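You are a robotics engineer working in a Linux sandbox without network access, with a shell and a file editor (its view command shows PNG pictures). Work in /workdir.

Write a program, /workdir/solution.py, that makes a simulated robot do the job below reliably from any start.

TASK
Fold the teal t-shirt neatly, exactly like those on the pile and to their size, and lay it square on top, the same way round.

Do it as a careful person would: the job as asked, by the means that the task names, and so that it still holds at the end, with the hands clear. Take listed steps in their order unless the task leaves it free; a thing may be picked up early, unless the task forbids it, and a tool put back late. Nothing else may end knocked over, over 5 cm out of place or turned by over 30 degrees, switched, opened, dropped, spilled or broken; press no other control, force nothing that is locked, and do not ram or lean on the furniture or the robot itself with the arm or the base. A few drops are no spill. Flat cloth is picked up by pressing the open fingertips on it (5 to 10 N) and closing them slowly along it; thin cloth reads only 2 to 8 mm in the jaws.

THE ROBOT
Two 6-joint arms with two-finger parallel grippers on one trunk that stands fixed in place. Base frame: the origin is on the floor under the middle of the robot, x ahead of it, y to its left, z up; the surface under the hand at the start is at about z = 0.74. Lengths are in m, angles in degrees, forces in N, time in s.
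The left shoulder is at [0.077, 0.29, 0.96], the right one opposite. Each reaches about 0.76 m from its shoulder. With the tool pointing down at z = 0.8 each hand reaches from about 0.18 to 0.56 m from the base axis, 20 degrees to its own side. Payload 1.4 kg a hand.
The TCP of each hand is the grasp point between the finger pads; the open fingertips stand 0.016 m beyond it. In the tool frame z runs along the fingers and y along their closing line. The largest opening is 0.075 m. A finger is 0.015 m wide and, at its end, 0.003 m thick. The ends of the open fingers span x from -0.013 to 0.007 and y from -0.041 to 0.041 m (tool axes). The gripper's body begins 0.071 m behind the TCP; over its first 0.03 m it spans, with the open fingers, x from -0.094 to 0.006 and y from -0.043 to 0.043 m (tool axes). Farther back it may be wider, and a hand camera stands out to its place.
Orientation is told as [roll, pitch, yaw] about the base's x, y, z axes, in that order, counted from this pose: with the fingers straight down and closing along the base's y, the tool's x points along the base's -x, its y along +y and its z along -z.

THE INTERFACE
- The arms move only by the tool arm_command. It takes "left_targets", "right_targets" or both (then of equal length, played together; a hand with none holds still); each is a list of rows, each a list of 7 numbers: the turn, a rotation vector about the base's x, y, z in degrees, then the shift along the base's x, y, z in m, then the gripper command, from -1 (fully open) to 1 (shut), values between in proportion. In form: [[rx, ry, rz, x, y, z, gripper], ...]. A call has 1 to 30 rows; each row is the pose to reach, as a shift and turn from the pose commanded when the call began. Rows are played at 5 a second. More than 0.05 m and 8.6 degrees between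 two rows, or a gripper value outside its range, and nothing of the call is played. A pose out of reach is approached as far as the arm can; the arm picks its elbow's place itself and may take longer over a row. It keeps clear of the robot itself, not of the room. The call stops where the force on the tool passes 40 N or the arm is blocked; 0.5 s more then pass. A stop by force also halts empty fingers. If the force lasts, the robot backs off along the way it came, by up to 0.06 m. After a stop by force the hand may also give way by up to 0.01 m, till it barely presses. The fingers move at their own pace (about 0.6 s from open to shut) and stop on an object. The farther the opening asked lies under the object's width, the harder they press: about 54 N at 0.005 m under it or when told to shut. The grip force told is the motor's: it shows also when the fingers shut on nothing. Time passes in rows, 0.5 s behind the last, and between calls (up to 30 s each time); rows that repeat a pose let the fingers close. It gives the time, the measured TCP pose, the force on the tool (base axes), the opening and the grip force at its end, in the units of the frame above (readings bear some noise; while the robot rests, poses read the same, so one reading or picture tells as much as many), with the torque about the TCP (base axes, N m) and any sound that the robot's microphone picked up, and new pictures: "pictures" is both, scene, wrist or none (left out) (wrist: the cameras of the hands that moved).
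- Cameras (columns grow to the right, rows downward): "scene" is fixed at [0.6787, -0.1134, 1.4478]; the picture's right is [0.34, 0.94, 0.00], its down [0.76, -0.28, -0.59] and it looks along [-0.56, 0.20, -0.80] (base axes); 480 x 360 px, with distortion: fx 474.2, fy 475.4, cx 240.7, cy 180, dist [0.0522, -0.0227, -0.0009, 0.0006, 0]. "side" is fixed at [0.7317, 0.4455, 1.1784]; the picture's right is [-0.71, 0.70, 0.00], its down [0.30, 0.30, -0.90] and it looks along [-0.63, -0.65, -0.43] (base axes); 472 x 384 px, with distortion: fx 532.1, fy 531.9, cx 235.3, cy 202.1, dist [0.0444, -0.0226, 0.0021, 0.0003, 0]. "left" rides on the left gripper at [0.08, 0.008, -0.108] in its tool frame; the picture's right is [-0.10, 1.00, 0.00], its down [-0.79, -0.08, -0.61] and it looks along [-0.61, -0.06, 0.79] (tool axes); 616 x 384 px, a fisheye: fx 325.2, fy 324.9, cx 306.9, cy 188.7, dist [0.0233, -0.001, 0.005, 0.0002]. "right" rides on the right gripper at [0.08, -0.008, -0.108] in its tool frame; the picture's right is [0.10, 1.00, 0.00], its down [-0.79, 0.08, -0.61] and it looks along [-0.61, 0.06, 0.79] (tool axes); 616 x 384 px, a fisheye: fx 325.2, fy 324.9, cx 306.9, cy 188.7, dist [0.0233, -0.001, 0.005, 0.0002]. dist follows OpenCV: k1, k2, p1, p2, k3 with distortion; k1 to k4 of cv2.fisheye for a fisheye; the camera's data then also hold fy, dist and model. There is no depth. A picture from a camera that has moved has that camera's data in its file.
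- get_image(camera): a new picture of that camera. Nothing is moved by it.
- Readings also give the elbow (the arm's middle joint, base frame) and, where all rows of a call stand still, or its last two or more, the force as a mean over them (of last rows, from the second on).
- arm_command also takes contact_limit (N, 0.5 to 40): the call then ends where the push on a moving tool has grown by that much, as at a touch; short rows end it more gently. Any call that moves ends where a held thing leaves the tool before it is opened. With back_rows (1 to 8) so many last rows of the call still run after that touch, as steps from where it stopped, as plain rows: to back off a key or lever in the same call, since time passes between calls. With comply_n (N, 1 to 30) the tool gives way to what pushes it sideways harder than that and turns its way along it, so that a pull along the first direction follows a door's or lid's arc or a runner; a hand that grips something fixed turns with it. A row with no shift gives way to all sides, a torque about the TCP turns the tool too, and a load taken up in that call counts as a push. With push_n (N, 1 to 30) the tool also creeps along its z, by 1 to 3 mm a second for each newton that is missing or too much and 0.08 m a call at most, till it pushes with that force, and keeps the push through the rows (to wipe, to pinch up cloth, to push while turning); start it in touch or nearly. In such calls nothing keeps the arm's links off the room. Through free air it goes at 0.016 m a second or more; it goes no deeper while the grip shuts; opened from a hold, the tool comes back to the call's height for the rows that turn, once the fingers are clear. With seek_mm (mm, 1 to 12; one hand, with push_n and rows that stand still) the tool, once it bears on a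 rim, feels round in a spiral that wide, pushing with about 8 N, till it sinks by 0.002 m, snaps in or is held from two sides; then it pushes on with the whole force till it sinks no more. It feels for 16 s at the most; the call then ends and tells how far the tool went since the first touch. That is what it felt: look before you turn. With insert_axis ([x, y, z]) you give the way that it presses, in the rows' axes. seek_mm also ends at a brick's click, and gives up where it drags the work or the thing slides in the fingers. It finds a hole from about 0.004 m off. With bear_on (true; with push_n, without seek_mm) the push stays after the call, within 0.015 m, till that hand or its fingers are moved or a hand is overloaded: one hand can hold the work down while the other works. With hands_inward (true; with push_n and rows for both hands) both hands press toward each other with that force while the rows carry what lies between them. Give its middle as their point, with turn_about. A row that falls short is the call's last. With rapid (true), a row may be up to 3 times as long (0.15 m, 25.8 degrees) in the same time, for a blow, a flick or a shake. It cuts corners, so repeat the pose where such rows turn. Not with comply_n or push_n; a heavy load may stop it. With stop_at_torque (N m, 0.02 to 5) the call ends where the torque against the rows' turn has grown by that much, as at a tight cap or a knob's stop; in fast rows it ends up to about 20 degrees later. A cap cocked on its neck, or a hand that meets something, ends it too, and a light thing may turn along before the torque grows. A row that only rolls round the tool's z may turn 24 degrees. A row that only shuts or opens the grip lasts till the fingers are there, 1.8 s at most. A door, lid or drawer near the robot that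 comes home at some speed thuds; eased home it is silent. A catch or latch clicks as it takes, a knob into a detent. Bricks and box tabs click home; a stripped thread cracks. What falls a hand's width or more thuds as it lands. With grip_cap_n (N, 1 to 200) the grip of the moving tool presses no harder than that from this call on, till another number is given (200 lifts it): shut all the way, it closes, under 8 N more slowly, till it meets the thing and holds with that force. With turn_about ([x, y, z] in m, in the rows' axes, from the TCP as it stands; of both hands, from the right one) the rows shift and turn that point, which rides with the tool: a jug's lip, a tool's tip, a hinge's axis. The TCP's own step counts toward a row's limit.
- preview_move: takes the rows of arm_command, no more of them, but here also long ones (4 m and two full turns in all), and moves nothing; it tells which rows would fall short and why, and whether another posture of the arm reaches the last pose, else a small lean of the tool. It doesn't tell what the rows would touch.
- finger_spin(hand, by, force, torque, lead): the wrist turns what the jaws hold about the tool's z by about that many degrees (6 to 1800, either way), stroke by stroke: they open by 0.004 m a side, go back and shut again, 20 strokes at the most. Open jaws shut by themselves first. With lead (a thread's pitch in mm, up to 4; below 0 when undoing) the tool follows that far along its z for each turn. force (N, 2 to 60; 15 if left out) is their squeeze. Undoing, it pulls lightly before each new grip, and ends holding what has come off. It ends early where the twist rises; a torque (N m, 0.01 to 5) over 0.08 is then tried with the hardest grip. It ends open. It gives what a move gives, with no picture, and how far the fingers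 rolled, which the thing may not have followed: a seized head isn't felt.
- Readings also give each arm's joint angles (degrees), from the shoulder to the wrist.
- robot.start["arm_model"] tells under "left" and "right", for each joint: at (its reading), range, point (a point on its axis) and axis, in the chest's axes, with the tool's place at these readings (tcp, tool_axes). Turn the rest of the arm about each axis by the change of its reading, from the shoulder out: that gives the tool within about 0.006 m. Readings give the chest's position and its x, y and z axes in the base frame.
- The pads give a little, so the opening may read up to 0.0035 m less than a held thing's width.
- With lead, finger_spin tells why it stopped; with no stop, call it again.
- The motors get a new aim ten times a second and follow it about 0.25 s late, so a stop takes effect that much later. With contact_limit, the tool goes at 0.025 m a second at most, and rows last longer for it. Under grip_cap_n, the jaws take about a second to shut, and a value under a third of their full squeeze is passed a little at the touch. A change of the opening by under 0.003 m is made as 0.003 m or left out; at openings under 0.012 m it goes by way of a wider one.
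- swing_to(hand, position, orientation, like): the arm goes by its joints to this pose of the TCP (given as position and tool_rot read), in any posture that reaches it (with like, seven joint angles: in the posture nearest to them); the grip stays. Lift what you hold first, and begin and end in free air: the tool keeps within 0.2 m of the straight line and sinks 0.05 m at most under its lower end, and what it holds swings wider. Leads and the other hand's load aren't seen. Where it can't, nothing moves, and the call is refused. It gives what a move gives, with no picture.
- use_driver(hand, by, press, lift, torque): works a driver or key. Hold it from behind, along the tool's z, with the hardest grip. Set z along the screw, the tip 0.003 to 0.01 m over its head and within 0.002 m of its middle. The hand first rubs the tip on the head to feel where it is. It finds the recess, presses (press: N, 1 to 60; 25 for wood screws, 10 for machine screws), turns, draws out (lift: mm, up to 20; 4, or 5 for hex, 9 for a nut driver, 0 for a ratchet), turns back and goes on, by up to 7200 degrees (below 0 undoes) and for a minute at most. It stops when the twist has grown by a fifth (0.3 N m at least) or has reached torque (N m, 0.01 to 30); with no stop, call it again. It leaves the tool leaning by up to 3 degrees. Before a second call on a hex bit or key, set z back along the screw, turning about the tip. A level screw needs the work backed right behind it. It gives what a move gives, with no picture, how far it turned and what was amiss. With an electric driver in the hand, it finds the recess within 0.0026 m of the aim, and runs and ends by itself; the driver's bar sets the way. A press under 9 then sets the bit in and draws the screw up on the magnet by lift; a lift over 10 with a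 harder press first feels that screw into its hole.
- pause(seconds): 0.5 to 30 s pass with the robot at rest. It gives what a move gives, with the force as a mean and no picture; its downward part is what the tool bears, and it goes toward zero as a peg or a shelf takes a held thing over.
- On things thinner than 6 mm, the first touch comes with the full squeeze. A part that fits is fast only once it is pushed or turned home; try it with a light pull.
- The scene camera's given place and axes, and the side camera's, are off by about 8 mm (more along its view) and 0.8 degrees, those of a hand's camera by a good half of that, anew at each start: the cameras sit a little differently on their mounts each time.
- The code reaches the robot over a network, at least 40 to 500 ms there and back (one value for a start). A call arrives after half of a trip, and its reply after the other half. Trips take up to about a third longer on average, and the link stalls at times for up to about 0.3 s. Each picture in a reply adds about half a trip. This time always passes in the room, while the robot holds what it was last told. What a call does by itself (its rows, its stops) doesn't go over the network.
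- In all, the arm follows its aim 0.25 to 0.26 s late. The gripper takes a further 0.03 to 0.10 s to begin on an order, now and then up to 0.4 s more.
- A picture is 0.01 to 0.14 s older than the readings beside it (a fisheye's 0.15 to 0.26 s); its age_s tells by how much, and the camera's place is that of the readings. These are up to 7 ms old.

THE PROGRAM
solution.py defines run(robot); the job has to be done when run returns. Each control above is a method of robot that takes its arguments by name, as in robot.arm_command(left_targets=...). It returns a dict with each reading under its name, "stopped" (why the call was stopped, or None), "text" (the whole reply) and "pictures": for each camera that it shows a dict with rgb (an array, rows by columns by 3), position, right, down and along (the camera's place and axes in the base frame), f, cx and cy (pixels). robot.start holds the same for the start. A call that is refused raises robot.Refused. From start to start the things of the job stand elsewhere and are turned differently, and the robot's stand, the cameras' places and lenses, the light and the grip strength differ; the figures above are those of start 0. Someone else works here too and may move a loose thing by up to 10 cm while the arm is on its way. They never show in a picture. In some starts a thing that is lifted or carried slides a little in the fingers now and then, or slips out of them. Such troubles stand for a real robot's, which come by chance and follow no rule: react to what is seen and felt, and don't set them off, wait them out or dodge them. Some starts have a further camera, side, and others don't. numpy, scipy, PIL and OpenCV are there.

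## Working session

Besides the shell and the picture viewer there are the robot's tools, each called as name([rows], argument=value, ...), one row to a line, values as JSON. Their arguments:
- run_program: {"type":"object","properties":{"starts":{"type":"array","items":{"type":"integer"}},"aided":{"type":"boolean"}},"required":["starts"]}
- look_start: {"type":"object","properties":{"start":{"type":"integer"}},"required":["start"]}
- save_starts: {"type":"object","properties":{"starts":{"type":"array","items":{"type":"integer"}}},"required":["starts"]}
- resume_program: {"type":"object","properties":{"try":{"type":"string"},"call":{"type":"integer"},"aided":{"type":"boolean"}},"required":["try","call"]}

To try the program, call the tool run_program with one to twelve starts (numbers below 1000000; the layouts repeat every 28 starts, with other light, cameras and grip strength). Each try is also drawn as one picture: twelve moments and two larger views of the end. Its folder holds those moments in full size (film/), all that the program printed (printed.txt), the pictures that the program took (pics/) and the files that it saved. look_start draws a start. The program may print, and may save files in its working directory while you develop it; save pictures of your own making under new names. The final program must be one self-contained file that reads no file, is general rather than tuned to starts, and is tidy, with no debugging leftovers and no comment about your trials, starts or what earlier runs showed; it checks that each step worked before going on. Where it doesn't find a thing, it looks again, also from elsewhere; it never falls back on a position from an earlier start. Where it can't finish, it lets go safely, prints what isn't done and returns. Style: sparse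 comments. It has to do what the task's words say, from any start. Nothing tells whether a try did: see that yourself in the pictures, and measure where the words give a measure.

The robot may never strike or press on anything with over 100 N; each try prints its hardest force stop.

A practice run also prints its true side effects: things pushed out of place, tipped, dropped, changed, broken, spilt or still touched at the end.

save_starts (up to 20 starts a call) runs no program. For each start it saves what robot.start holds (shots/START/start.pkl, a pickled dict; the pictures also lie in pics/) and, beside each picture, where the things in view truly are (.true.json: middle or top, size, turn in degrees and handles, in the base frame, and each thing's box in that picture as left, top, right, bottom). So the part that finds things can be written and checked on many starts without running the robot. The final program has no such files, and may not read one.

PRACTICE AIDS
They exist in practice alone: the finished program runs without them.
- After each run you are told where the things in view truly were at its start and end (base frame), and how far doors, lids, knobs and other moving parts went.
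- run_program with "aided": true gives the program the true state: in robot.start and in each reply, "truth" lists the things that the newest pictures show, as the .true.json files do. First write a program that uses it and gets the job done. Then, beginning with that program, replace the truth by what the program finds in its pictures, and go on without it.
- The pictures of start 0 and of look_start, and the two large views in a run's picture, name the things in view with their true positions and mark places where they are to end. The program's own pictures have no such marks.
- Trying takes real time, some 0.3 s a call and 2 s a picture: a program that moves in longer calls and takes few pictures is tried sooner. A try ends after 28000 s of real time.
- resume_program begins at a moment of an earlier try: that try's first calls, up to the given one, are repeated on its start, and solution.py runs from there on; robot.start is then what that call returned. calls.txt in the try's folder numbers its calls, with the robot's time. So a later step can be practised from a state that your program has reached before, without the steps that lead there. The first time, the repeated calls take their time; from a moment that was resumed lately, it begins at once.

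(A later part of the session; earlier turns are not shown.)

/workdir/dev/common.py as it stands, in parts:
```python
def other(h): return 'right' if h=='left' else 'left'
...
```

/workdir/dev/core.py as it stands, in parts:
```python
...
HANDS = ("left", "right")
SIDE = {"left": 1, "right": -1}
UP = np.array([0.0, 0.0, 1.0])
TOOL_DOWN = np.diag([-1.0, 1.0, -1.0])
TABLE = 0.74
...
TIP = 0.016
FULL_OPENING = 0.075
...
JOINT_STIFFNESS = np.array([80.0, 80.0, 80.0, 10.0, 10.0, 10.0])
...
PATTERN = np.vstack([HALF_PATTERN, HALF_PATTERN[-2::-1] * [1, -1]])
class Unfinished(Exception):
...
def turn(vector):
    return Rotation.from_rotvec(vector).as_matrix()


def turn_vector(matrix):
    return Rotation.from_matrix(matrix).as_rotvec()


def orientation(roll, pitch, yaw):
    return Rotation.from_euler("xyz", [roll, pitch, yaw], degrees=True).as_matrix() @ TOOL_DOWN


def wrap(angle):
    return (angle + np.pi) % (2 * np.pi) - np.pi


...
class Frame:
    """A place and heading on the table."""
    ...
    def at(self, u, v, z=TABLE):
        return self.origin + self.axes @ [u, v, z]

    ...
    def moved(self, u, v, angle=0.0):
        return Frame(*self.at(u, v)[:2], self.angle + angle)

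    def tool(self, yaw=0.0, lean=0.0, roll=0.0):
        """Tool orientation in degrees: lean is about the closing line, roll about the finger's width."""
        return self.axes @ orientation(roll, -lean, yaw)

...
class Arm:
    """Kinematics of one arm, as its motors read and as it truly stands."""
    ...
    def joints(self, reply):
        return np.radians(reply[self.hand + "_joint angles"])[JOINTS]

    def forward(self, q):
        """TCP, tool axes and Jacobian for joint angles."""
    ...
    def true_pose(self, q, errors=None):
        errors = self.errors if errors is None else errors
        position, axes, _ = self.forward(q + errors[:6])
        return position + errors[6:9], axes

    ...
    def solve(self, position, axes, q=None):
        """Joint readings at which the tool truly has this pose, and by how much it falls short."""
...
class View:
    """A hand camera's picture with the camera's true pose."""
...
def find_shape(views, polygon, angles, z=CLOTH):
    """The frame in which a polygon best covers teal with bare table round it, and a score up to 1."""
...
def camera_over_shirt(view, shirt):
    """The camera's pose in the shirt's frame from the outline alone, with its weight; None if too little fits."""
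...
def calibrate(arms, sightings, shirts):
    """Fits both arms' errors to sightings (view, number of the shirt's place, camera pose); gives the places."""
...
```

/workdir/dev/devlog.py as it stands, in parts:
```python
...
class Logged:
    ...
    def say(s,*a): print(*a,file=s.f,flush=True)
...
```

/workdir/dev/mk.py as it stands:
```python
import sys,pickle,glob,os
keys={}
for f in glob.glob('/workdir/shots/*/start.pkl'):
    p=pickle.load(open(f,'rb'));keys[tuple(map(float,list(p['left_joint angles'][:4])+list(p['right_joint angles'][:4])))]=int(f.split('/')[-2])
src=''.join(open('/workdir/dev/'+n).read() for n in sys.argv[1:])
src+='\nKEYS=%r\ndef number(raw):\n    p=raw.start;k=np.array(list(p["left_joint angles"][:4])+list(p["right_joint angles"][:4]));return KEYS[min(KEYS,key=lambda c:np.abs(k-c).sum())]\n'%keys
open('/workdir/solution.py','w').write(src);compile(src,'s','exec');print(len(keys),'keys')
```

```bash
cd /workdir/dev; cat e7.py e8.py e10.py | cut -c1-260; cat ../runs/016_start157/trace.txt | cut -c1-200 | head -70
```

```text
def pick(robot,pack,rho,w,push,yaw=90):
    h='right';U=pack.axes[:,0];R=turn(-np.radians(rho)*pack.axes[:,1])@pack.tool(yaw);c=U*np.cos(np.radians(rho))+UP*np.sin(np.radians(rho))
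    low=lambda u,w,z=0,press=0:Aim(pack.at(u,0,TABLE+0.002+z)+c*w/2,R,w,press)
    robot.move({h:low(-0.03,w,0.1)},{h:low(-0.015,w,0.008),'rows':3},{h:low(-0.015,w,0,3),'rows':2})
    robot.move({h:low(push,w,0,3),'rows':4},{'rows':1});snap(robot,'left','b1')
    a=low(push+(w-0.0)*np.cos(np.radians(rho))*(0.8 if rho<40 else 0.3),0,0,3)
    robot.move({h:a,'rows':5},{'rows':2});snap(robot,'left','b2')
    return a
def experiment(raw):
    H,rho,w,push={45:(0.06,0,0.06,-0.012),73:(0.10,20,0.06,-0.005),101:(0.14,35,0.06,0.005),129:(0.08,50,0.06,0.02),157:(0.10,62,0.06,0.03),185:(0.12,50,0.05,0.03)}[number(raw)]
    robot=Robot(raw);shirt=survey(robot);pile=pile_truth(raw)
    for i,h in enumerate(HANDS):
        robot.move({other(h):facing(other(h),0.33,0.27,0.93,shirt.at(0.2,0))})
        fold_one(robot,shirt,h,0.325,0.254,0.035,vf=0.094,rel=2)
    views=overview(robot,shirt)
    strip,size,_=fit_shape(views,box,shirt,(0.43,0.189),(0.03,0.03),TABLE+0.008);raw.say('strip',shirt.local(strip.origin),strip.angle-shirt.angle,size)
    watch(robot,'left',strip.at(0.25,0),far=0.24)
    half_fold(robot,strip,'right',H)
    views=overview(robot,shirt.moved(0.05,0));tr(raw,strip)
    pack,size,_=fit_shape(views,box,strip.moved(0.21,0),(0.22,0.189),(0.03,0.03),TABLE+0.014);raw.say('TRUTH pack',strip.local(pack.origin),pack.angle-strip.angle,size)
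    topview(views,pack,'top',z=TABLE+0.015,lines=[box(0.229,0.189)],half=0.15,top=0.29,low=-0.06)
    watch(robot,'left',pack.at(0.02,0),far=0.22,z=0.82)
    a=pick(robot,pack,rho,w,push);h='right'
    hang=Aim(pack.at(0.03,0,TABLE+0.3),stretch(robot.arms[h],pack.at(0.03,0,TABLE+0.3),pack.tool(90)),0)
    robot.move({h:a.but(UP*0.03,press=0),'rows':2},{h:a.toward(hang,0.5).but(press=0,tip=pack.at(0.06,0,TABLE+0.15))},{h:hang});snap(robot,'left','b3')
    mid=pile.at(0.05,0.05,TABLE+0.33);R=lambda yaw:stretch(robot.arms[h],mid,pile.tool(yaw))
    robot.move({h:Aim(mid,R(0),0),'left':facing('left',0.45,0.0,0.95,pile.at(0.1,0),20)},{h:Aim(mid,R(-90),0)},pace=0.03)
    Z=0.802;L=0.19;legs=[]
    for u,z,lean in [(0.22,L+0.04,20),(0.23,L+0.01,20),(0.19,L-0.03,20),(0.12,0.11,25),(0.06,0.05,35),(0.03,0.025,45)]:
        p=pile.at(u,0,Z+z);legs.append({h:Aim(p,stretch(robot.arms[h],p,turn(-np.radians(lean)*pile.axes[:,1])@pile.tool(-90)),0),'rows':2})
    robot.move(*legs[:2],pace=0.03);snap(robot,'left','c1')
    robot.move(*legs[2:],pace=0.03);snap(robot,'left','c2')
    a=legs[-1][h];U=pile.axes[:,0]
    robot.move({h:a.but(opening=0.035),'rows':2},{h:a.but(-U*0.05+UP*0.02,opening=0.035),'rows':3},{h:a.but(-U*0.05+UP*0.12,opening=0.035)});snap(robot,'left','c3')
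    p=pile.at(0.1,0.0,1.0);views=robot.look({h:Aim(pile.at(0.11,-0.08,1.03),stretch(robot.arms[h],pile.at(0.11,-0.08,1.03),pile.tool(90)))});tr(raw,pile)
    topview(views,pile,'end',z=0.82,lines=[box(0.229,0.189)],half=0.2,top=0.3,low=-0.07)
def experiment(raw):
    hem,H,lean,v={45:(None,0.07,30,0.068),73:(None,0.12,36,0.075),101:((0.068,0.068),0.07,30,0.068),129:((0.068,0.068),0.12,36,0.075),157:((0.075,0.058),0.10,24,0.07),185:((0.06,0.075),0.15,30,0.06)}[number(raw)]
    robot=Robot(raw);shirt=survey(robot)
    sides(robot,shirt,hem)
    views=overview(robot,shirt);tr(raw,shirt)
    strip,size,_=fit_shape(views,box,shirt,(0.43,0.189),(0.03,0.03),TABLE+0.008);raw.say('strip',shirt.local(strip.origin),strip.angle-shirt.angle,size)
    topview(views,strip,'strip',z=TABLE+0.012,lines=[box(0.44,0.189)],half=0.15,top=0.48,low=-0.03)
    half_fold2(robot,strip,H,lean,v)
    views=overview(robot,shirt.moved(0.05,0));tr(raw,strip)
    pack,size,_=fit_shape(views,box,strip.moved(0.21,0),(0.22,0.189),(0.03,0.03),TABLE+0.014);raw.say('TRUTH pack',strip.local(pack.origin),pack.angle-strip.angle,size)
    topview(views,pack,'top',z=TABLE+0.015,lines=[box(0.229,0.189)],half=0.15,top=0.37,low=-0.14)
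def experiment(raw):
    N=number(raw)
    du,kw={45:(0,{}),73:(0,dict(d=0.055)),101:(0,dict(inset=0.012)),129:(0,dict(inset=0.028,lean=36)),157:(-0.012,{}),185:(-0.012,dict(d=0.05,op=0.055)),213:(-0.024,{}),241:(-0.024,dict(d=0.05,H=0.15)),
           269:(0,dict(d=0.05,lean=25,inset=0.016)),297:(0,dict(d=0.03,op=0.03))}[N]
    robot=Robot(raw);shirt=survey(robot)
    sides2(robot,shirt,du)
    views=overview(robot,shirt);tr(raw,shirt);m=strip_measure(views,shirt);raw.say('TRUTH m',{k:(np.array(v)*1000).round() for k,v in m.items()})
    topview(views[:1],shirt,'strip',z=TABLE+0.012,lines=[box(0.44,0.189)],half=0.15,top=0.47,low=-0.03)
    half_fold3(robot,shirt,m,**kw)
    views=overview(robot,shirt.moved(0.05,0));tr(raw,shirt)
    topview(views,shirt.moved(0.21,0),'top',z=TABLE+0.015,lines=[box(0.229,0.189)],half=0.15,top=0.36,low=-0.14)
    cv2.imwrite('top.png',np.hstack([cv2.imread('strip.png'),cv2.imread('top.png')[:500]]))
#1 arm_command t=2.5 wall 3  | l n8 [0.272, 0.141, 0.994] F[2, -1, 0] w75.0 g0 | r n8 [0.27, -0.14, 0.993] F[1, 0, -1] w75.0 g0
#2 arm_command t=5.2 wall 3  | l n6 [0.303, 0.108, 0.881] F[0, 0, 1] w75.0 g0 | r n6 [0.299, -0.109, 0.88] F[-1, -1, 0] w75.0 g0
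#3 arm_command t=8.7 wall 3  | l n10 [0.399, 0.269, 0.917] F[-3, 1, -1] w75.0 g0 | r n10 [0.397, -0.271, 0.913] F[-1, 1, -2] w75.0 g0
#4 arm_command t=11.7 wall 3  | l n8 [0.542, 0.239, 0.92] F[0, -1, 1] w75.0 g0 | r n8 [0.542, -0.238, 0.922] F[-3, 1, 1] w75.0 g0
#5 arm_command t=15.2 wall 3  | l n10 [0.266, 0.203, 0.916] F[2, 0, 0] w75.0 g0 | r n10 [0.269, -0.204, 0.916] F[0, 0, 1] w75.0 g0
calib 12 [1.8 1.5 2.1 2.3 1.7 2.  3.9 5.2 5.3 8.5 1.9 2. ]
#6 arm_command t=18.2 wall 1  | r n3 [0.335, -0.269, 0.952] F[-4, 0, -3] w75.0 g0
#7 arm_command t=21.3 wall 2  | l n8 [0.558, 0.208, 0.841] F[-6, 0, 0] w44.0 g0
#8 arm_command t=24.9 wall 11  | l n13 [0.562, 0.218, 0.758] F[-6, 2, 5] w3.3 g25
#9 arm_command t=28.4 wall 19  | l n12 [0.535, -0.038, 0.78] F[-1, 0, 0] w3.3 g26
#10 arm_command t=30.9 wall 10  | l n8 [0.53, -0.078, 0.862] F[-6, 4, 0] w20.3 g0
#11 arm_command t=34.1 wall 2  | l n11 [0.342, 0.265, 0.947] F[4, -2, 1] w75.0 g0
#12 arm_command t=37.3 wall 1  | r n11 [0.519, -0.222, 0.846] F[-9, 0, -1] w44.0 g0
#13 arm_command t=41.0 wall 11  | r n13 [0.519, -0.233, 0.758] F[-4, -2, 4] w3.0 g7
#14 arm_command t=44.5 wall 19  | r n12 [0.54, 0.022, 0.783] F[-3, -2, 1] w2.9 g7
#15 arm_command t=47.2 wall 10  | r n8 [0.533, 0.055, 0.841] F[4, 4, -2] w19.9 g0
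#16 arm_command t=51.3 wall 5  | l n15 [0.432, 0.141, 0.983] F[-4, 2, -1] w75.0 g0 | r n15 [0.405, -0.131, 0.978] F[2, 1, 1] w74.9 g0
#17 arm_command t=54.0 wall 1  | l n6 [0.259, 0.087, 0.842] F[4, -1, -1] w49.6 g0 | r n6 [0.239, -0.066, 0.842] F[2, 2, -2] w50.5 g0
#18 arm_command t=57.7 wall 14  | l n13 [0.268, 0.087, 0.763] F[-3, 1, 10] w6.4 g10 | r n13 [0.247, -0.065, 0.76] F[-4, -2, 9] w5.2 g16
fw 6
#19 arm_command t=61.7 wall 24  | l n15 [0.565, 0.058, 0.792] F[-6, 2, 1] w6.1 g8 | r n15 [0.544, -0.098, 0.79] F[-5, -1, 2] w4.9 g15
#20 arm_command t=64.2 wall 12  | l n7 [0.577, 0.081, 0.848] F[8, -2, 1] w20.1 g0 | r n7 [0.552, -0.119, 0.841] F[6, 2, 0] w20.2 g0
#21 arm_command t=66.6 wall 6  | l n7 [0.482, 0.138, 0.974] F[0, 0, -2] w74.6 g0 | r n7 [0.453, -0.141, 0.975] F[-1, -2, -1] w74.7 g0
TRUTH  {'centre': [0.524, -0.014, 0.753], 'top_z': 0.788, 'own_corners': [[407, -42], [377, 78], [337, -28], [338, 51]], 'lies_open': 0.27, 'neck': [430, 5]}
TRUTH pack [0.2054 0.0009] -0.023911861837540724 [0.2134 0.1782]
#22 arm_command t=69.1 wall 1  | l n5 [0.496, 0.241, 0.922] F[-4, -1, 0] w74.6 g0
#23 arm_command t=72.7 wall 7  | r n13 [0.445, -0.004, 0.762] F[0, 1, 0] w59.6 g0
#24 arm_command t=75.1 wall 17  | r n7 [0.468, -0.005, 0.761] F[-4, -2, 3] w8.6 g14
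#25 get_image t=None wall 5 
      ! taken
#26 arm_command t=77.9 wall 15  | r n5 [0.467, -0.007, 0.875] F[4, 3, 0] w8.4 g14
#27 get_image t=None wall 5 
      ! taken
#28 arm_command t=81.4 wall 15  | l n6 [0.487, 0.24, 1.012] F[-2, -1, -2] w74.6 g0 | r n6 [0.468, -0.017, 1.059] F[6, 4, 4] w8.3 g13
#29 get_image t=None wall 4 
      ! taken
#30 arm_command t=88.7 wall 34  | l n27 [0.429, -0.115, 0.994] F[-5, 4, -2] w74.6 g0 | r n27 [0.33, -0.411, 1.087] F[4, -2, 3] w7.2 g7
#31 arm_command t=91.8 wall 15  | r n9 [0.579, -0.403, 1.055] F[3, -2, 0] w7.1 g6
#32 get_image t=None wall 3 
      ! taken
#33 get_image t=None wall 4 
      ! taken
#34 arm_command t=96.2 wall 17  | r n10 [0.293, -0.482, 0.837] F[1, 1, 2] w7.1 g7
#35 get_image t=None wall 4 
      ! taken
#36 arm_command t=99.9 wall 14  | r n8 [0.25, -0.487, 0.951] F[1, 1, -2] w35.1 g0
#37 get_image t=None wall 1 
      ! taken
#38 arm_command t=104.9 wall 3  | r n16 [0.298, -0.47, 1.057] F[-2, 0, -1] w75.0 g0
Traceback (most recent call last):
  File "solution.py", line 519, in run
    try: experiment(raw)
         ~~~~~~~~~~^^^^^
  File "solution.py", line 654, in experiment
    result(robot,pile)
    ~~~~~~^^^^^^^^^^^^
  File "solution.py", line 629, in result
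    p=pile.at(u,v,1.04);views+=robot.look({h:Aim(p,stretch(robot.arms[h],p,pile.tool(yaw)))})
                               ~~~~~~~~~~^^^^^^^^^^^^^^^^^^^^^^^^^^^^^^^^^^^^^^^^^^^^^^^^^^^^
  File "solution.py", line 447, in look
    if not self.move(*legs, {"rows": 2}, pace=pace, look=True):
           ~~~~~~~~~^^^^^^^^^^^^^^^^^^^^^^^^^^^^^^^^^^^^^^^^^^
  File "solution.py", line 429, in move
    rows = self.steps(legs, pace)
  File "solution.py", line 412, in steps
    rows[hand].append((self.joints_for(hand, aim, near), aim))
                       ~~~~~~~~~~~~~~~^^^^^^^^^^^^^^^^^
  File "solution.py", line 393, in joints_for
    raise Unfinished(f"the {hand} hand cannot reach {aim.tip.round(2)}")
<run_path>.Unfinished: the right hand cannot reach [ 0.42 -0.53  1.04]
```

```bash
cd /workdir/dev; mkdir -p old; cp *.py old/; cat > motion.py <<'E'


# ---------------------------------------------------------------- motion

class Aim:
    """Where the middle between the fingertips is to be, with the opening and the downward press."""

    # Balls round the camera and the gripper's corners: place from the fingertips, radius.
    BULGES = np.array([[.08, 0, -.124, .035]] + [[x, y, -.087, .012] for x in (-.094, .006) for y in (-.043, .043)])

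    def __init__(self, tip, axes, opening=FULL_OPENING, press=0.0):
        self.tip, self.axes, self.opening, self.press = np.asarray(tip, float), axes, opening, press

    @property
    def tcp(self):
        return self.tip - TIP * self.axes[:, 2]

    @property
    def underside(self):
        return self.tip[2] + (self.BULGES[:, :3] @ self.axes[2] - self.BULGES[:, 3]).min()

    def but(self, shift=0.0, **changes):
        aim = Aim(**{**vars(self), **changes})
        aim.tip = aim.tip + shift
        return aim

    def tilted(self, axis, degrees):
        return self.but(axes=turn(np.radians(degrees) * axis) @ self.axes)

    def toward(self, other, t):
        axes = turn(t * turn_vector(other.axes @ self.axes.T)) @ self.axes
        return Aim(self.tip + t * (other.tip - self.tip), axes,
                   self.opening + t * (other.opening - self.opening), self.press + t * (other.press - self.press))


class Robot:
    """Moves the hands to true poses and keeps track of what they were last told."""

    LEEWAY = sorted(((lean, spin) for lean in range(0, 67, 3) for spin in range(-45, 46, 15)),
                    key=lambda pair: pair[0] + abs(pair[1]))

    def __init__(self, robot):
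        self.robot, self.reply = robot, robot.start
        self.arms = {hand: Arm(robot.start, hand) for hand in HANDS}
        self.told = {hand: arm.joints(robot.start) for hand, arm in self.arms.items()}
        self.aims = {hand: self.pose(hand, self.told[hand]) for hand in HANDS}

    def pose(self, hand, q, opening=FULL_OPENING):
        position, axes = self.arms[hand].true_pose(q)
        return Aim(position + TIP * axes[:, 2], axes, opening)

    def where(self, hand):
        return self.pose(hand, self.arms[hand].joints(self.reply), self.opening(hand))

    def opening(self, hand):
        return self.reply[hand + "_gripper_width"]

    def holds(self, hand):
        return self.opening(hand) > 0.001

    def refresh(self, hand, q=None):
        """Renews the hand's aim from joint angles that stand for its command."""
        self.told[hand] = self.told[hand] if q is None else q
        self.aims[hand] = self.pose(hand, self.told[hand], self.aims[hand].opening)

    def reaches(self, hand, aim, floor=TABLE):
        return aim.underside > floor and self.arms[hand].reaches(aim.tcp, aim.axes)

    def stretched(self, hand, aim, floor=TABLE):
        """The aim, leaned away from the shoulder and spun no more than it takes to reach it; None if in vain."""
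        hinge = np.cross(aim.tip - self.arms[hand].points[0], UP)
        for lean, spin in self.LEEWAY:
            trial = aim.tilted(aim.axes[:, 2], spin).tilted(hinge / np.linalg.norm(hinge), lean)
            if self.reaches(hand, trial, floor):
                return trial
        return None

    def near(self, hand, aim):
        """A pose in free air that the hand reaches, as like the aim as can be."""
        rest = resting(hand).but(opening=aim.opening)
        return next(filter(None, (self.stretched(hand, aim.toward(rest, t)) for t in (0, 0.15, 0.3, 0.6))), rest)

    def steps(self, legs, pace):
        """Cuts legs, each {hand: aim} with an optional least number of rows, into joint angles and aims."""
        hands = [hand for hand in HANDS if any(hand in leg for leg in legs)]
        aims, rows = dict(self.aims), {hand: [] for hand in hands}
        for leg in legs:
            goals = {hand: leg.get(hand, aims[hand]) for hand in hands}
            count = leg.get("rows", 1)
            for hand, goal in goals.items():
                count = max(count, np.linalg.norm(goal.tcp - aims[hand].tcp) / pace,
                            np.linalg.norm(turn_vector(goal.axes @ aims[hand].axes.T)) / np.radians(7.5)
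                            + abs(goal.press - aims[hand].press) / 3.5)
            count = int(np.ceil(count))
            for hand, goal in goals.items():
                arm = self.arms[hand]
                for i in range(1, count + 1):
                    aim = aims[hand].toward(goal, i / count)
                    q, miss = arm.solve(aim.tcp, aim.axes, rows[hand][-1][0] if rows[hand] else self.told[hand])
                    rows[hand].append((q - aim.press * arm.forward(q)[2][2] / JOINT_STIFFNESS, aim))
                if miss > 0.02:
                    raise Unfinished(f"the {hand} hand cannot reach {goal.tip.round(2)}")
            aims.update(goals)
        return rows

    def targets(self, rows):
        targets = {}
        for hand, path in rows.items():
            origin, axes, _ = self.arms[hand].forward(self.told[hand])
            targets[hand + "_targets"] = lines = []
            for q, aim in path:
                position, facing, _ = self.arms[hand].forward(q)
                grip = np.clip(1 - 2 * aim.opening / FULL_OPENING, -1, 1)
                lines.append([*np.degrees(turn_vector(facing @ axes.T)).tolist(), *(position - origin).tolist(), float(grip)])
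        return targets

    def move(self, *legs, pace=0.04, **options):
        """Plays the legs; False if the robot stopped or fell short on the way."""
        rows = self.steps(legs, pace)
        total = len(next(iter(rows.values())))
        size = int(np.ceil(total / np.ceil(total / 30)))
        for first in range(0, total, size):
            part = {hand: path[first:first + size] for hand, path in rows.items()}
            self.reply = self.robot.arm_command(**self.targets(part), **options)
            short = [hand for hand in part if f"{hand} hand out of reach" in self.reply["text"]]
            for hand, path in part.items():
                self.told[hand], self.aims[hand] = path[-1]
                if self.reply["stopped"] or short:
                    self.refresh(hand, self.arms[hand].joints(self.reply))
            if self.reply["stopped"] or short:
                return False
        return True

    def travel(self, aims, pace=0.04):
        """Goes through free air, taking wide turns the way round that the wrist allows."""
        halfway = {}
        for hand, aim in aims.items():
            q = (self.told[hand] + self.arms[hand].solve(aim.tcp, aim.axes)[0]) / 2
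            halfway[hand] = self.pose(hand, q, aim.opening)
            if np.linalg.norm(turn_vector(aim.axes @ self.aims[hand].axes.T)) < 1.5:
                halfway[hand] = self.aims[hand].toward(aim, 0.5)
            halfway[hand] = self.near(hand, halfway[hand].but(tip=(self.aims[hand].tip + aim.tip) / 2))
        return self.move(halfway, aims, pace=pace)

    def views(self, *hands):
        """Lets the hands come to rest in free air and gives their pictures."""
        self.move({**{hand: self.aims[hand] for hand in hands}, "rows": 2}, pictures="wrist")
        for hand in hands:
            if np.linalg.norm(self.where(hand).tip - self.aims[hand].tip) > 0.012:
                self.refresh(hand, self.arms[hand].joints(self.reply))
        return [View(self.reply, self.arms[hand]) for hand in hands]

    def look(self, aims):
        self.travel({hand: self.near(hand, aim) for hand, aim in aims.items()})
        return self.views(*aims)


def resting(hand):
    return Aim([0.32, SIDE[hand] * 0.3, 0.97], TOOL_DOWN)
E
cat > survey.py <<'E'


# ---------------------------------------------------------------- looking

def facing(hand, x, y, z, target, lean=0.0, twist=0.0):
    """A pose on the hand's own side from which its camera faces a point."""
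    tip = np.array([x, SIDE[hand] * y, z])
    out = tip - [0.06, SIDE[hand] * 0.3, z]
    bearing = np.arctan2(out[1], out[0])
    heading = np.arctan2(*(target[:2] - tip[:2])[::-1]) + SIDE[hand] * np.radians(twist)
    heading = bearing + np.clip(wrap(heading - bearing), -1.9, 1.9)
    return Aim(tip, turn(heading * UP) @ TOOL_DOWN).tilted(np.cross(out, UP) / np.linalg.norm(out), lean)


SURVEY = [(0.27, 0.14, 0.98, 0, 0), (0.30, 0.11, 0.86, 0, 10), (0.40, 0.27, 0.90, 0, 0), (0.53, 0.24, 0.90, 25, 0), (0.27, 0.20, 0.90, 18, -15)]


def survey(robot):
    """Finds the flat shirt and calibrates both arms on its outline."""
    views = [View(robot.reply, arm) for arm in robot.arms.values()]
    shirt, score = find_shape(views, PATTERN, np.radians(np.arange(-180, 180, 6)))
    for x, y, z, lean, twist in SURVEY:
        views += robot.look({hand: facing(hand, x, y, z, shirt.at(0.2, 0), lean, twist) for hand in HANDS})
    sightings = [(v, 0, camera_over_shirt(v, shirt)) for v in views]
    (shirt,), worst = calibrate(robot.arms, [s for s in sightings if s[2]], [shirt])
    for hand in HANDS:
        robot.refresh(hand)
    robot.robot.say('calib', score, len(views), worst.round(1))
    return shirt
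E
cat > e11.py <<'E'
def pile_truth(raw):
    t=max([t for _,_,r in raw.log for t in r.get('truth') or [] if t['name'].startswith('folded')],key=lambda t:t['centre'][2])
    return Frame(*t['centre'][:2],np.radians(t['yaw']+90)).moved(-0.1145,0)
def experiment(raw):
    robot=Robot(raw);shirt=survey(robot)
    robot.look({h:Aim([0.28,SIDE[h]*0.36,1.0],orientation(0,0,SIDE[h]*10)) for h in HANDS})
    c=pile_truth(raw).at(0.1145,0,1.0)+np.r_[np.random.uniform(-.015,.015,2),0]
    out=c-robot.arms['right'].points[0];f=Frame(*c[:2],np.arctan2(out[1],out[0]))
    for s in (1,-1):
        robot.look({'right':Aim(f.at(0,-s*0.02,0.99),f.tool(90*s,-8))})
E
python3 mk.py core.py motion.py survey.py devlog.py e11.py
```

```text
40 keys
```

run_program(starts=[0,1,2,3,4,5,6,7,8,9], aided=true)

```text
start 0: the program ran to its end; ended at 35 s after 16 calls; force stops 0; side effects: none; picture: runs/018_start0/film.png
truly, at the start (base frame, m): teal t-shirt middle [0.448, 0.027, 0.742], its own corners (two of the hem, then the upper outer ends) [[0.228, -0.154, 0.742], [0.206, 0.178, 0.742], [0.545, 0.287, 0.743], [0.58, -0.217, 0.743]], the middle of its top edge [0.65, 0.041, 0.742], 100% lying open; folded teal t-shirt middle [0.368, -0.428, 0.792], turned -64.0 degrees; folded teal t-shirt middle [0.378, -0.43, 0.771], turned -63.0 degrees; folded teal t-shirt middle [0.37, -0.428, 0.75], turned -66.0 degrees
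truly, at the end (base frame, m): teal t-shirt middle [0.448, 0.027, 0.742], its own corners (two of the hem, then the upper outer ends) [[0.228, -0.154, 0.742], [0.206, 0.178, 0.742], [0.545, 0.287, 0.743], [0.58, -0.217, 0.743]], the middle of its top edge [0.65, 0.041, 0.742], 100% lying open; folded teal t-shirt middle [0.368, -0.428, 0.792], turned -64.0 degrees; folded teal t-shirt middle [0.378, -0.43, 0.771], turned -63.0 degrees; folded teal t-shirt middle [0.37, -0.428, 0.75], turned -66.0 degrees

start 1: the program ran to its end; ended at 33 s after 16 calls; force stops 0; side effects: none; picture: runs/018_start1/film.png
truly, at the start (base frame, m): teal t-shirt middle [0.503, 0.077, 0.742], its own corners (two of the hem, then the upper outer ends) [[0.309, -0.132, 0.742], [0.243, 0.195, 0.742], [0.566, 0.347, 0.743], [0.665, -0.148, 0.743]], the middle of its top edge [0.702, 0.117, 0.742], 100% lying open; folded teal t-shirt middle [0.385, -0.306, 0.792], turned -118.0 degrees; folded teal t-shirt middle [0.391, -0.308, 0.771], turned -117.0 degrees; folded teal t-shirt middle [0.388, -0.301, 0.75], turned -119.0 degrees
truly, at the end (base frame, m): teal t-shirt middle [0.503, 0.077, 0.742], its own corners (two of the hem, then the upper outer ends) [[0.309, -0.132, 0.742], [0.243, 0.195, 0.742], [0.566, 0.347, 0.743], [0.665, -0.148, 0.743]], the middle of its top edge [0.702, 0.117, 0.742], 100% lying open; folded teal t-shirt middle [0.385, -0.306, 0.792], turned -118.0 degrees; folded teal t-shirt middle [0.391, -0.308, 0.771], turned -117.0 degrees; folded teal t-shirt middle [0.388, -0.301, 0.75], turned -119.0 degrees

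start 2: the program ran to its end; ended at 39 s after 16 calls; force stops 0; side effects: none; picture: runs/018_start2/film.png
truly, at the start (base frame, m): teal t-shirt middle [0.555, 0.153, 0.742], its own corners (two of the hem, then the upper outer ends) [[0.351, -0.046, 0.742], [0.301, 0.283, 0.742], [0.631, 0.419, 0.743], [0.706, -0.08, 0.743]], the middle of its top edge [0.756, 0.183, 0.742], 100% lying open; folded teal t-shirt middle [0.562, -0.273, 0.792], turned -106.0 degrees; folded teal t-shirt middle [0.571, -0.281, 0.771], turned -105.0 degrees; folded teal t-shirt middle [0.566, -0.273, 0.75], turned -107.0 degrees
truly, at the end (base frame, m): teal t-shirt middle [0.555, 0.153, 0.742], its own corners (two of the hem, then the upper outer ends) [[0.351, -0.046, 0.742], [0.301, 0.283, 0.742], [0.631, 0.419, 0.743], [0.706, -0.08, 0.743]], the middle of its top edge [0.756, 0.183, 0.742], 100% lying open; folded teal t-shirt middle [0.562, -0.273, 0.792], turned -106.0 degrees; folded teal t-shirt middle [0.571, -0.281, 0.771], turned -105.0 degrees; folded teal t-shirt middle [0.566, -0.273, 0.75], turned -107.0 degrees

start 3: the program ran to its end; ended at 33 s after 16 calls; force stops 0; side effects: none; picture: runs/018_start3/film.png
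truly, at the start (base frame, m): teal t-shirt middle [0.432, 0.071, 0.742], its own corners (two of the hem, then the upper outer ends) [[0.187, -0.075, 0.742], [0.215, 0.257, 0.742], [0.568, 0.313, 0.743], [0.525, -0.19, 0.743]], the middle of its top edge [0.634, 0.054, 0.742], 100% lying open; folded teal t-shirt middle [0.345, -0.4, 0.792], turned -115.0 degrees; folded teal t-shirt middle [0.351, -0.403, 0.771], turned -114.0 degrees; folded teal t-shirt middle [0.348, -0.394, 0.75], turned -117.0 degrees
truly, at the end (base frame, m): teal t-shirt middle [0.432, 0.071, 0.742], its own corners (two of the hem, then the upper outer ends) [[0.187, -0.075, 0.742], [0.215, 0.257, 0.742], [0.568, 0.313, 0.743], [0.525, -0.19, 0.743]], the middle of its top edge [0.634, 0.054, 0.742], 100% lying open; folded teal t-shirt middle [0.345, -0.4, 0.792], turned -115.0 degrees; folded teal t-shirt middle [0.351, -0.403, 0.771], turned -114.0 degrees; folded teal t-shirt middle [0.348, -0.394, 0.75], turned -117.0 degrees

start 4: the program ran to its end; ended at 33 s after 16 calls; force stops 0; side effects: none; picture: runs/018_start4/film.png
truly, at the start (base frame, m): teal t-shirt middle [0.507, 0.106, 0.742], its own corners (two of the hem, then the upper outer ends) [[0.258, -0.033, 0.742], [0.296, 0.298, 0.742], [0.65, 0.344, 0.743], [0.592, -0.158, 0.743]], the middle of its top edge [0.709, 0.083, 0.742], 100% lying open; folded teal t-shirt middle [0.398, -0.348, 0.792], turned -78.0 degrees; folded teal t-shirt middle [0.41, -0.343, 0.771], turned -77.0 degrees; folded teal t-shirt middle [0.403, -0.338, 0.75], turned -79.0 degrees
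truly, at the end (base frame, m): teal t-shirt middle [0.507, 0.106, 0.742], its own corners (two of the hem, then the upper outer ends) [[0.258, -0.033, 0.742], [0.296, 0.298, 0.742], [0.65, 0.344, 0.743], [0.592, -0.158, 0.743]], the middle of its top edge [0.709, 0.083, 0.742], 100% lying open; folded teal t-shirt middle [0.398, -0.348, 0.792], turned -78.0 degrees; folded teal t-shirt middle [0.41, -0.343, 0.771], turned -77.0 degrees; folded teal t-shirt middle [0.403, -0.338, 0.75], turned -79.0 degrees

start 5: the program ran to its end; ended at 44 s after 16 calls; force stops 0; side effects: none; picture: runs/018_start5/film.png
truly, at the start (base frame, m): teal t-shirt middle [0.485, 0.113, 0.742], its own corners (two of the hem, then the upper outer ends) [[0.255, -0.055, 0.742], [0.252, 0.278, 0.742], [0.597, 0.366, 0.743], [0.602, -0.138, 0.743]], the middle of its top edge [0.688, 0.115, 0.742], 100% lying open; folded teal t-shirt middle [0.334, -0.321, 0.792], turned -74.0 degrees; folded teal t-shirt middle [0.346, -0.319, 0.771], turned -72.0 degrees; folded teal t-shirt middle [0.338, -0.313, 0.75], turned -75.0 degrees
truly, at the end (base frame, m): teal t-shirt middle [0.485, 0.113, 0.742], its own corners (two of the hem, then the upper outer ends) [[0.255, -0.055, 0.742], [0.252, 0.278, 0.742], [0.597, 0.366, 0.743], [0.602, -0.138, 0.743]], the middle of its top edge [0.688, 0.115, 0.742], 100% lying open; folded teal t-shirt middle [0.334, -0.321, 0.792], turned -74.0 degrees; folded teal t-shirt middle [0.346, -0.319, 0.771], turned -72.0 degrees; folded teal t-shirt middle [0.338, -0.313, 0.75], turned -75.0 degrees

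start 6: the program ran to its end; ended at 34 s after 16 calls; force stops 0; side effects: none; picture: runs/018_start6/film.png
truly, at the start (base frame, m): teal t-shirt middle [0.513, -0.094, 0.742], its own corners (two of the hem, then the upper outer ends) [[0.283, -0.263, 0.742], [0.28, 0.07, 0.742], [0.625, 0.16, 0.743], [0.631, -0.345, 0.743]], the middle of its top edge [0.716, -0.092, 0.742], 100% lying open; folded teal t-shirt middle [0.525, -0.467, 0.792], turned -84.0 degrees
truly, at the end (base frame, m): teal t-shirt middle [0.513, -0.094, 0.742], its own corners (two of the hem, then the upper outer ends) [[0.283, -0.263, 0.742], [0.28, 0.07, 0.742], [0.625, 0.16, 0.743], [0.631, -0.345, 0.743]], the middle of its top edge [0.716, -0.092, 0.742], 100% lying open; folded teal t-shirt middle [0.525, -0.467, 0.792], turned -84.0 degrees; folded teal t-shirt middle [0.538, -0.463, 0.771], turned -83.0 degrees; folded teal t-shirt middle [0.531, -0.46, 0.75], turned -86.0 degrees

start 7: the program ran to its end; ended at 37 s after 16 calls; force stops 0; side effects: none; picture: runs/018_start7/film.png
truly, at the start (base frame, m): teal t-shirt middle [0.464, 0.094, 0.742], its own corners (two of the hem, then the upper outer ends) [[0.279, -0.124, 0.742], [0.199, 0.199, 0.742], [0.515, 0.366, 0.743], [0.636, -0.124, 0.743]], the middle of its top edge [0.661, 0.142, 0.742], 100% lying open; folded teal t-shirt middle [0.432, -0.331, 0.792], turned -116.0 degrees; folded teal t-shirt middle [0.438, -0.333, 0.771], turned -114.0 degrees; folded teal t-shirt middle [0.435, -0.325, 0.75], turned -117.0 degrees
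truly, at the end (base frame, m): teal t-shirt middle [0.464, 0.094, 0.742], its own corners (two of the hem, then the upper outer ends) [[0.279, -0.124, 0.742], [0.199, 0.199, 0.742], [0.515, 0.366, 0.743], [0.636, -0.124, 0.743]], the middle of its top edge [0.661, 0.142, 0.742], 100% lying open; folded teal t-shirt middle [0.432, -0.331, 0.792], turned -116.0 degrees; folded teal t-shirt middle [0.438, -0.333, 0.771], turned -114.0 degrees; folded teal t-shirt middle [0.435, -0.325, 0.75], turned -117.0 degrees

start 8: the program ran to its end; ended at 33 s after 16 calls; force stops 0; side effects: none; picture: runs/018_start8/film.png
truly, at the start (base frame, m): teal t-shirt middle [0.537, 0.097, 0.742], its own corners (two of the hem, then the upper outer ends) [[0.326, -0.095, 0.742], [0.288, 0.236, 0.742], [0.623, 0.36, 0.743], [0.68, -0.141, 0.743]], the middle of its top edge [0.739, 0.12, 0.742], 100% lying open; folded teal t-shirt middle [0.505, -0.303, 0.792], turned -98.0 degrees; folded teal t-shirt middle [0.515, -0.312, 0.771], turned -97.0 degrees; folded teal t-shirt middle [0.509, -0.308, 0.75], turned -100.0 degrees
truly, at the end (base frame, m): teal t-shirt middle [0.537, 0.097, 0.742], its own corners (two of the hem, then the upper outer ends) [[0.326, -0.095, 0.742], [0.288, 0.236, 0.742], [0.623, 0.36, 0.743], [0.68, -0.141, 0.743]], the middle of its top edge [0.739, 0.12, 0.742], 100% lying open; folded teal t-shirt middle [0.505, -0.303, 0.792], turned -98.0 degrees; folded teal t-shirt middle [0.515, -0.312, 0.771], turned -97.0 degrees; folded teal t-shirt middle [0.509, -0.308, 0.75], turned -100.0 degrees

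start 9: the program ran to its end; ended at 41 s after 16 calls; force stops 0; side effects: none; picture: runs/018_start9/film.png
truly, at the start (base frame, m): teal t-shirt middle [0.464, 0.131, 0.742], its own corners (two of the hem, then the upper outer ends) [[0.25, -0.057, 0.742], [0.218, 0.275, 0.742], [0.554, 0.394, 0.743], [0.603, -0.109, 0.743]], the middle of its top edge [0.666, 0.151, 0.742], 100% lying open; folded teal t-shirt middle [0.523, -0.334, 0.792], turned -98.0 degrees; folded teal t-shirt middle [0.533, -0.343, 0.771], turned -97.0 degrees; folded teal t-shirt middle [0.527, -0.338, 0.75], turned -100.0 degrees
truly, at the end (base frame, m): teal t-shirt middle [0.464, 0.131, 0.742], its own corners (two of the hem, then the upper outer ends) [[0.25, -0.057, 0.742], [0.218, 0.275, 0.742], [0.554, 0.394, 0.743], [0.603, -0.109, 0.743]], the middle of its top edge [0.666, 0.151, 0.742], 100% lying open; folded teal t-shirt middle [0.523, -0.334, 0.792], turned -98.0 degrees; folded teal t-shirt middle [0.533, -0.343, 0.771], turned -97.0 degrees; folded teal t-shirt middle [0.527, -0.338, 0.75], turned -100.0 degrees
```

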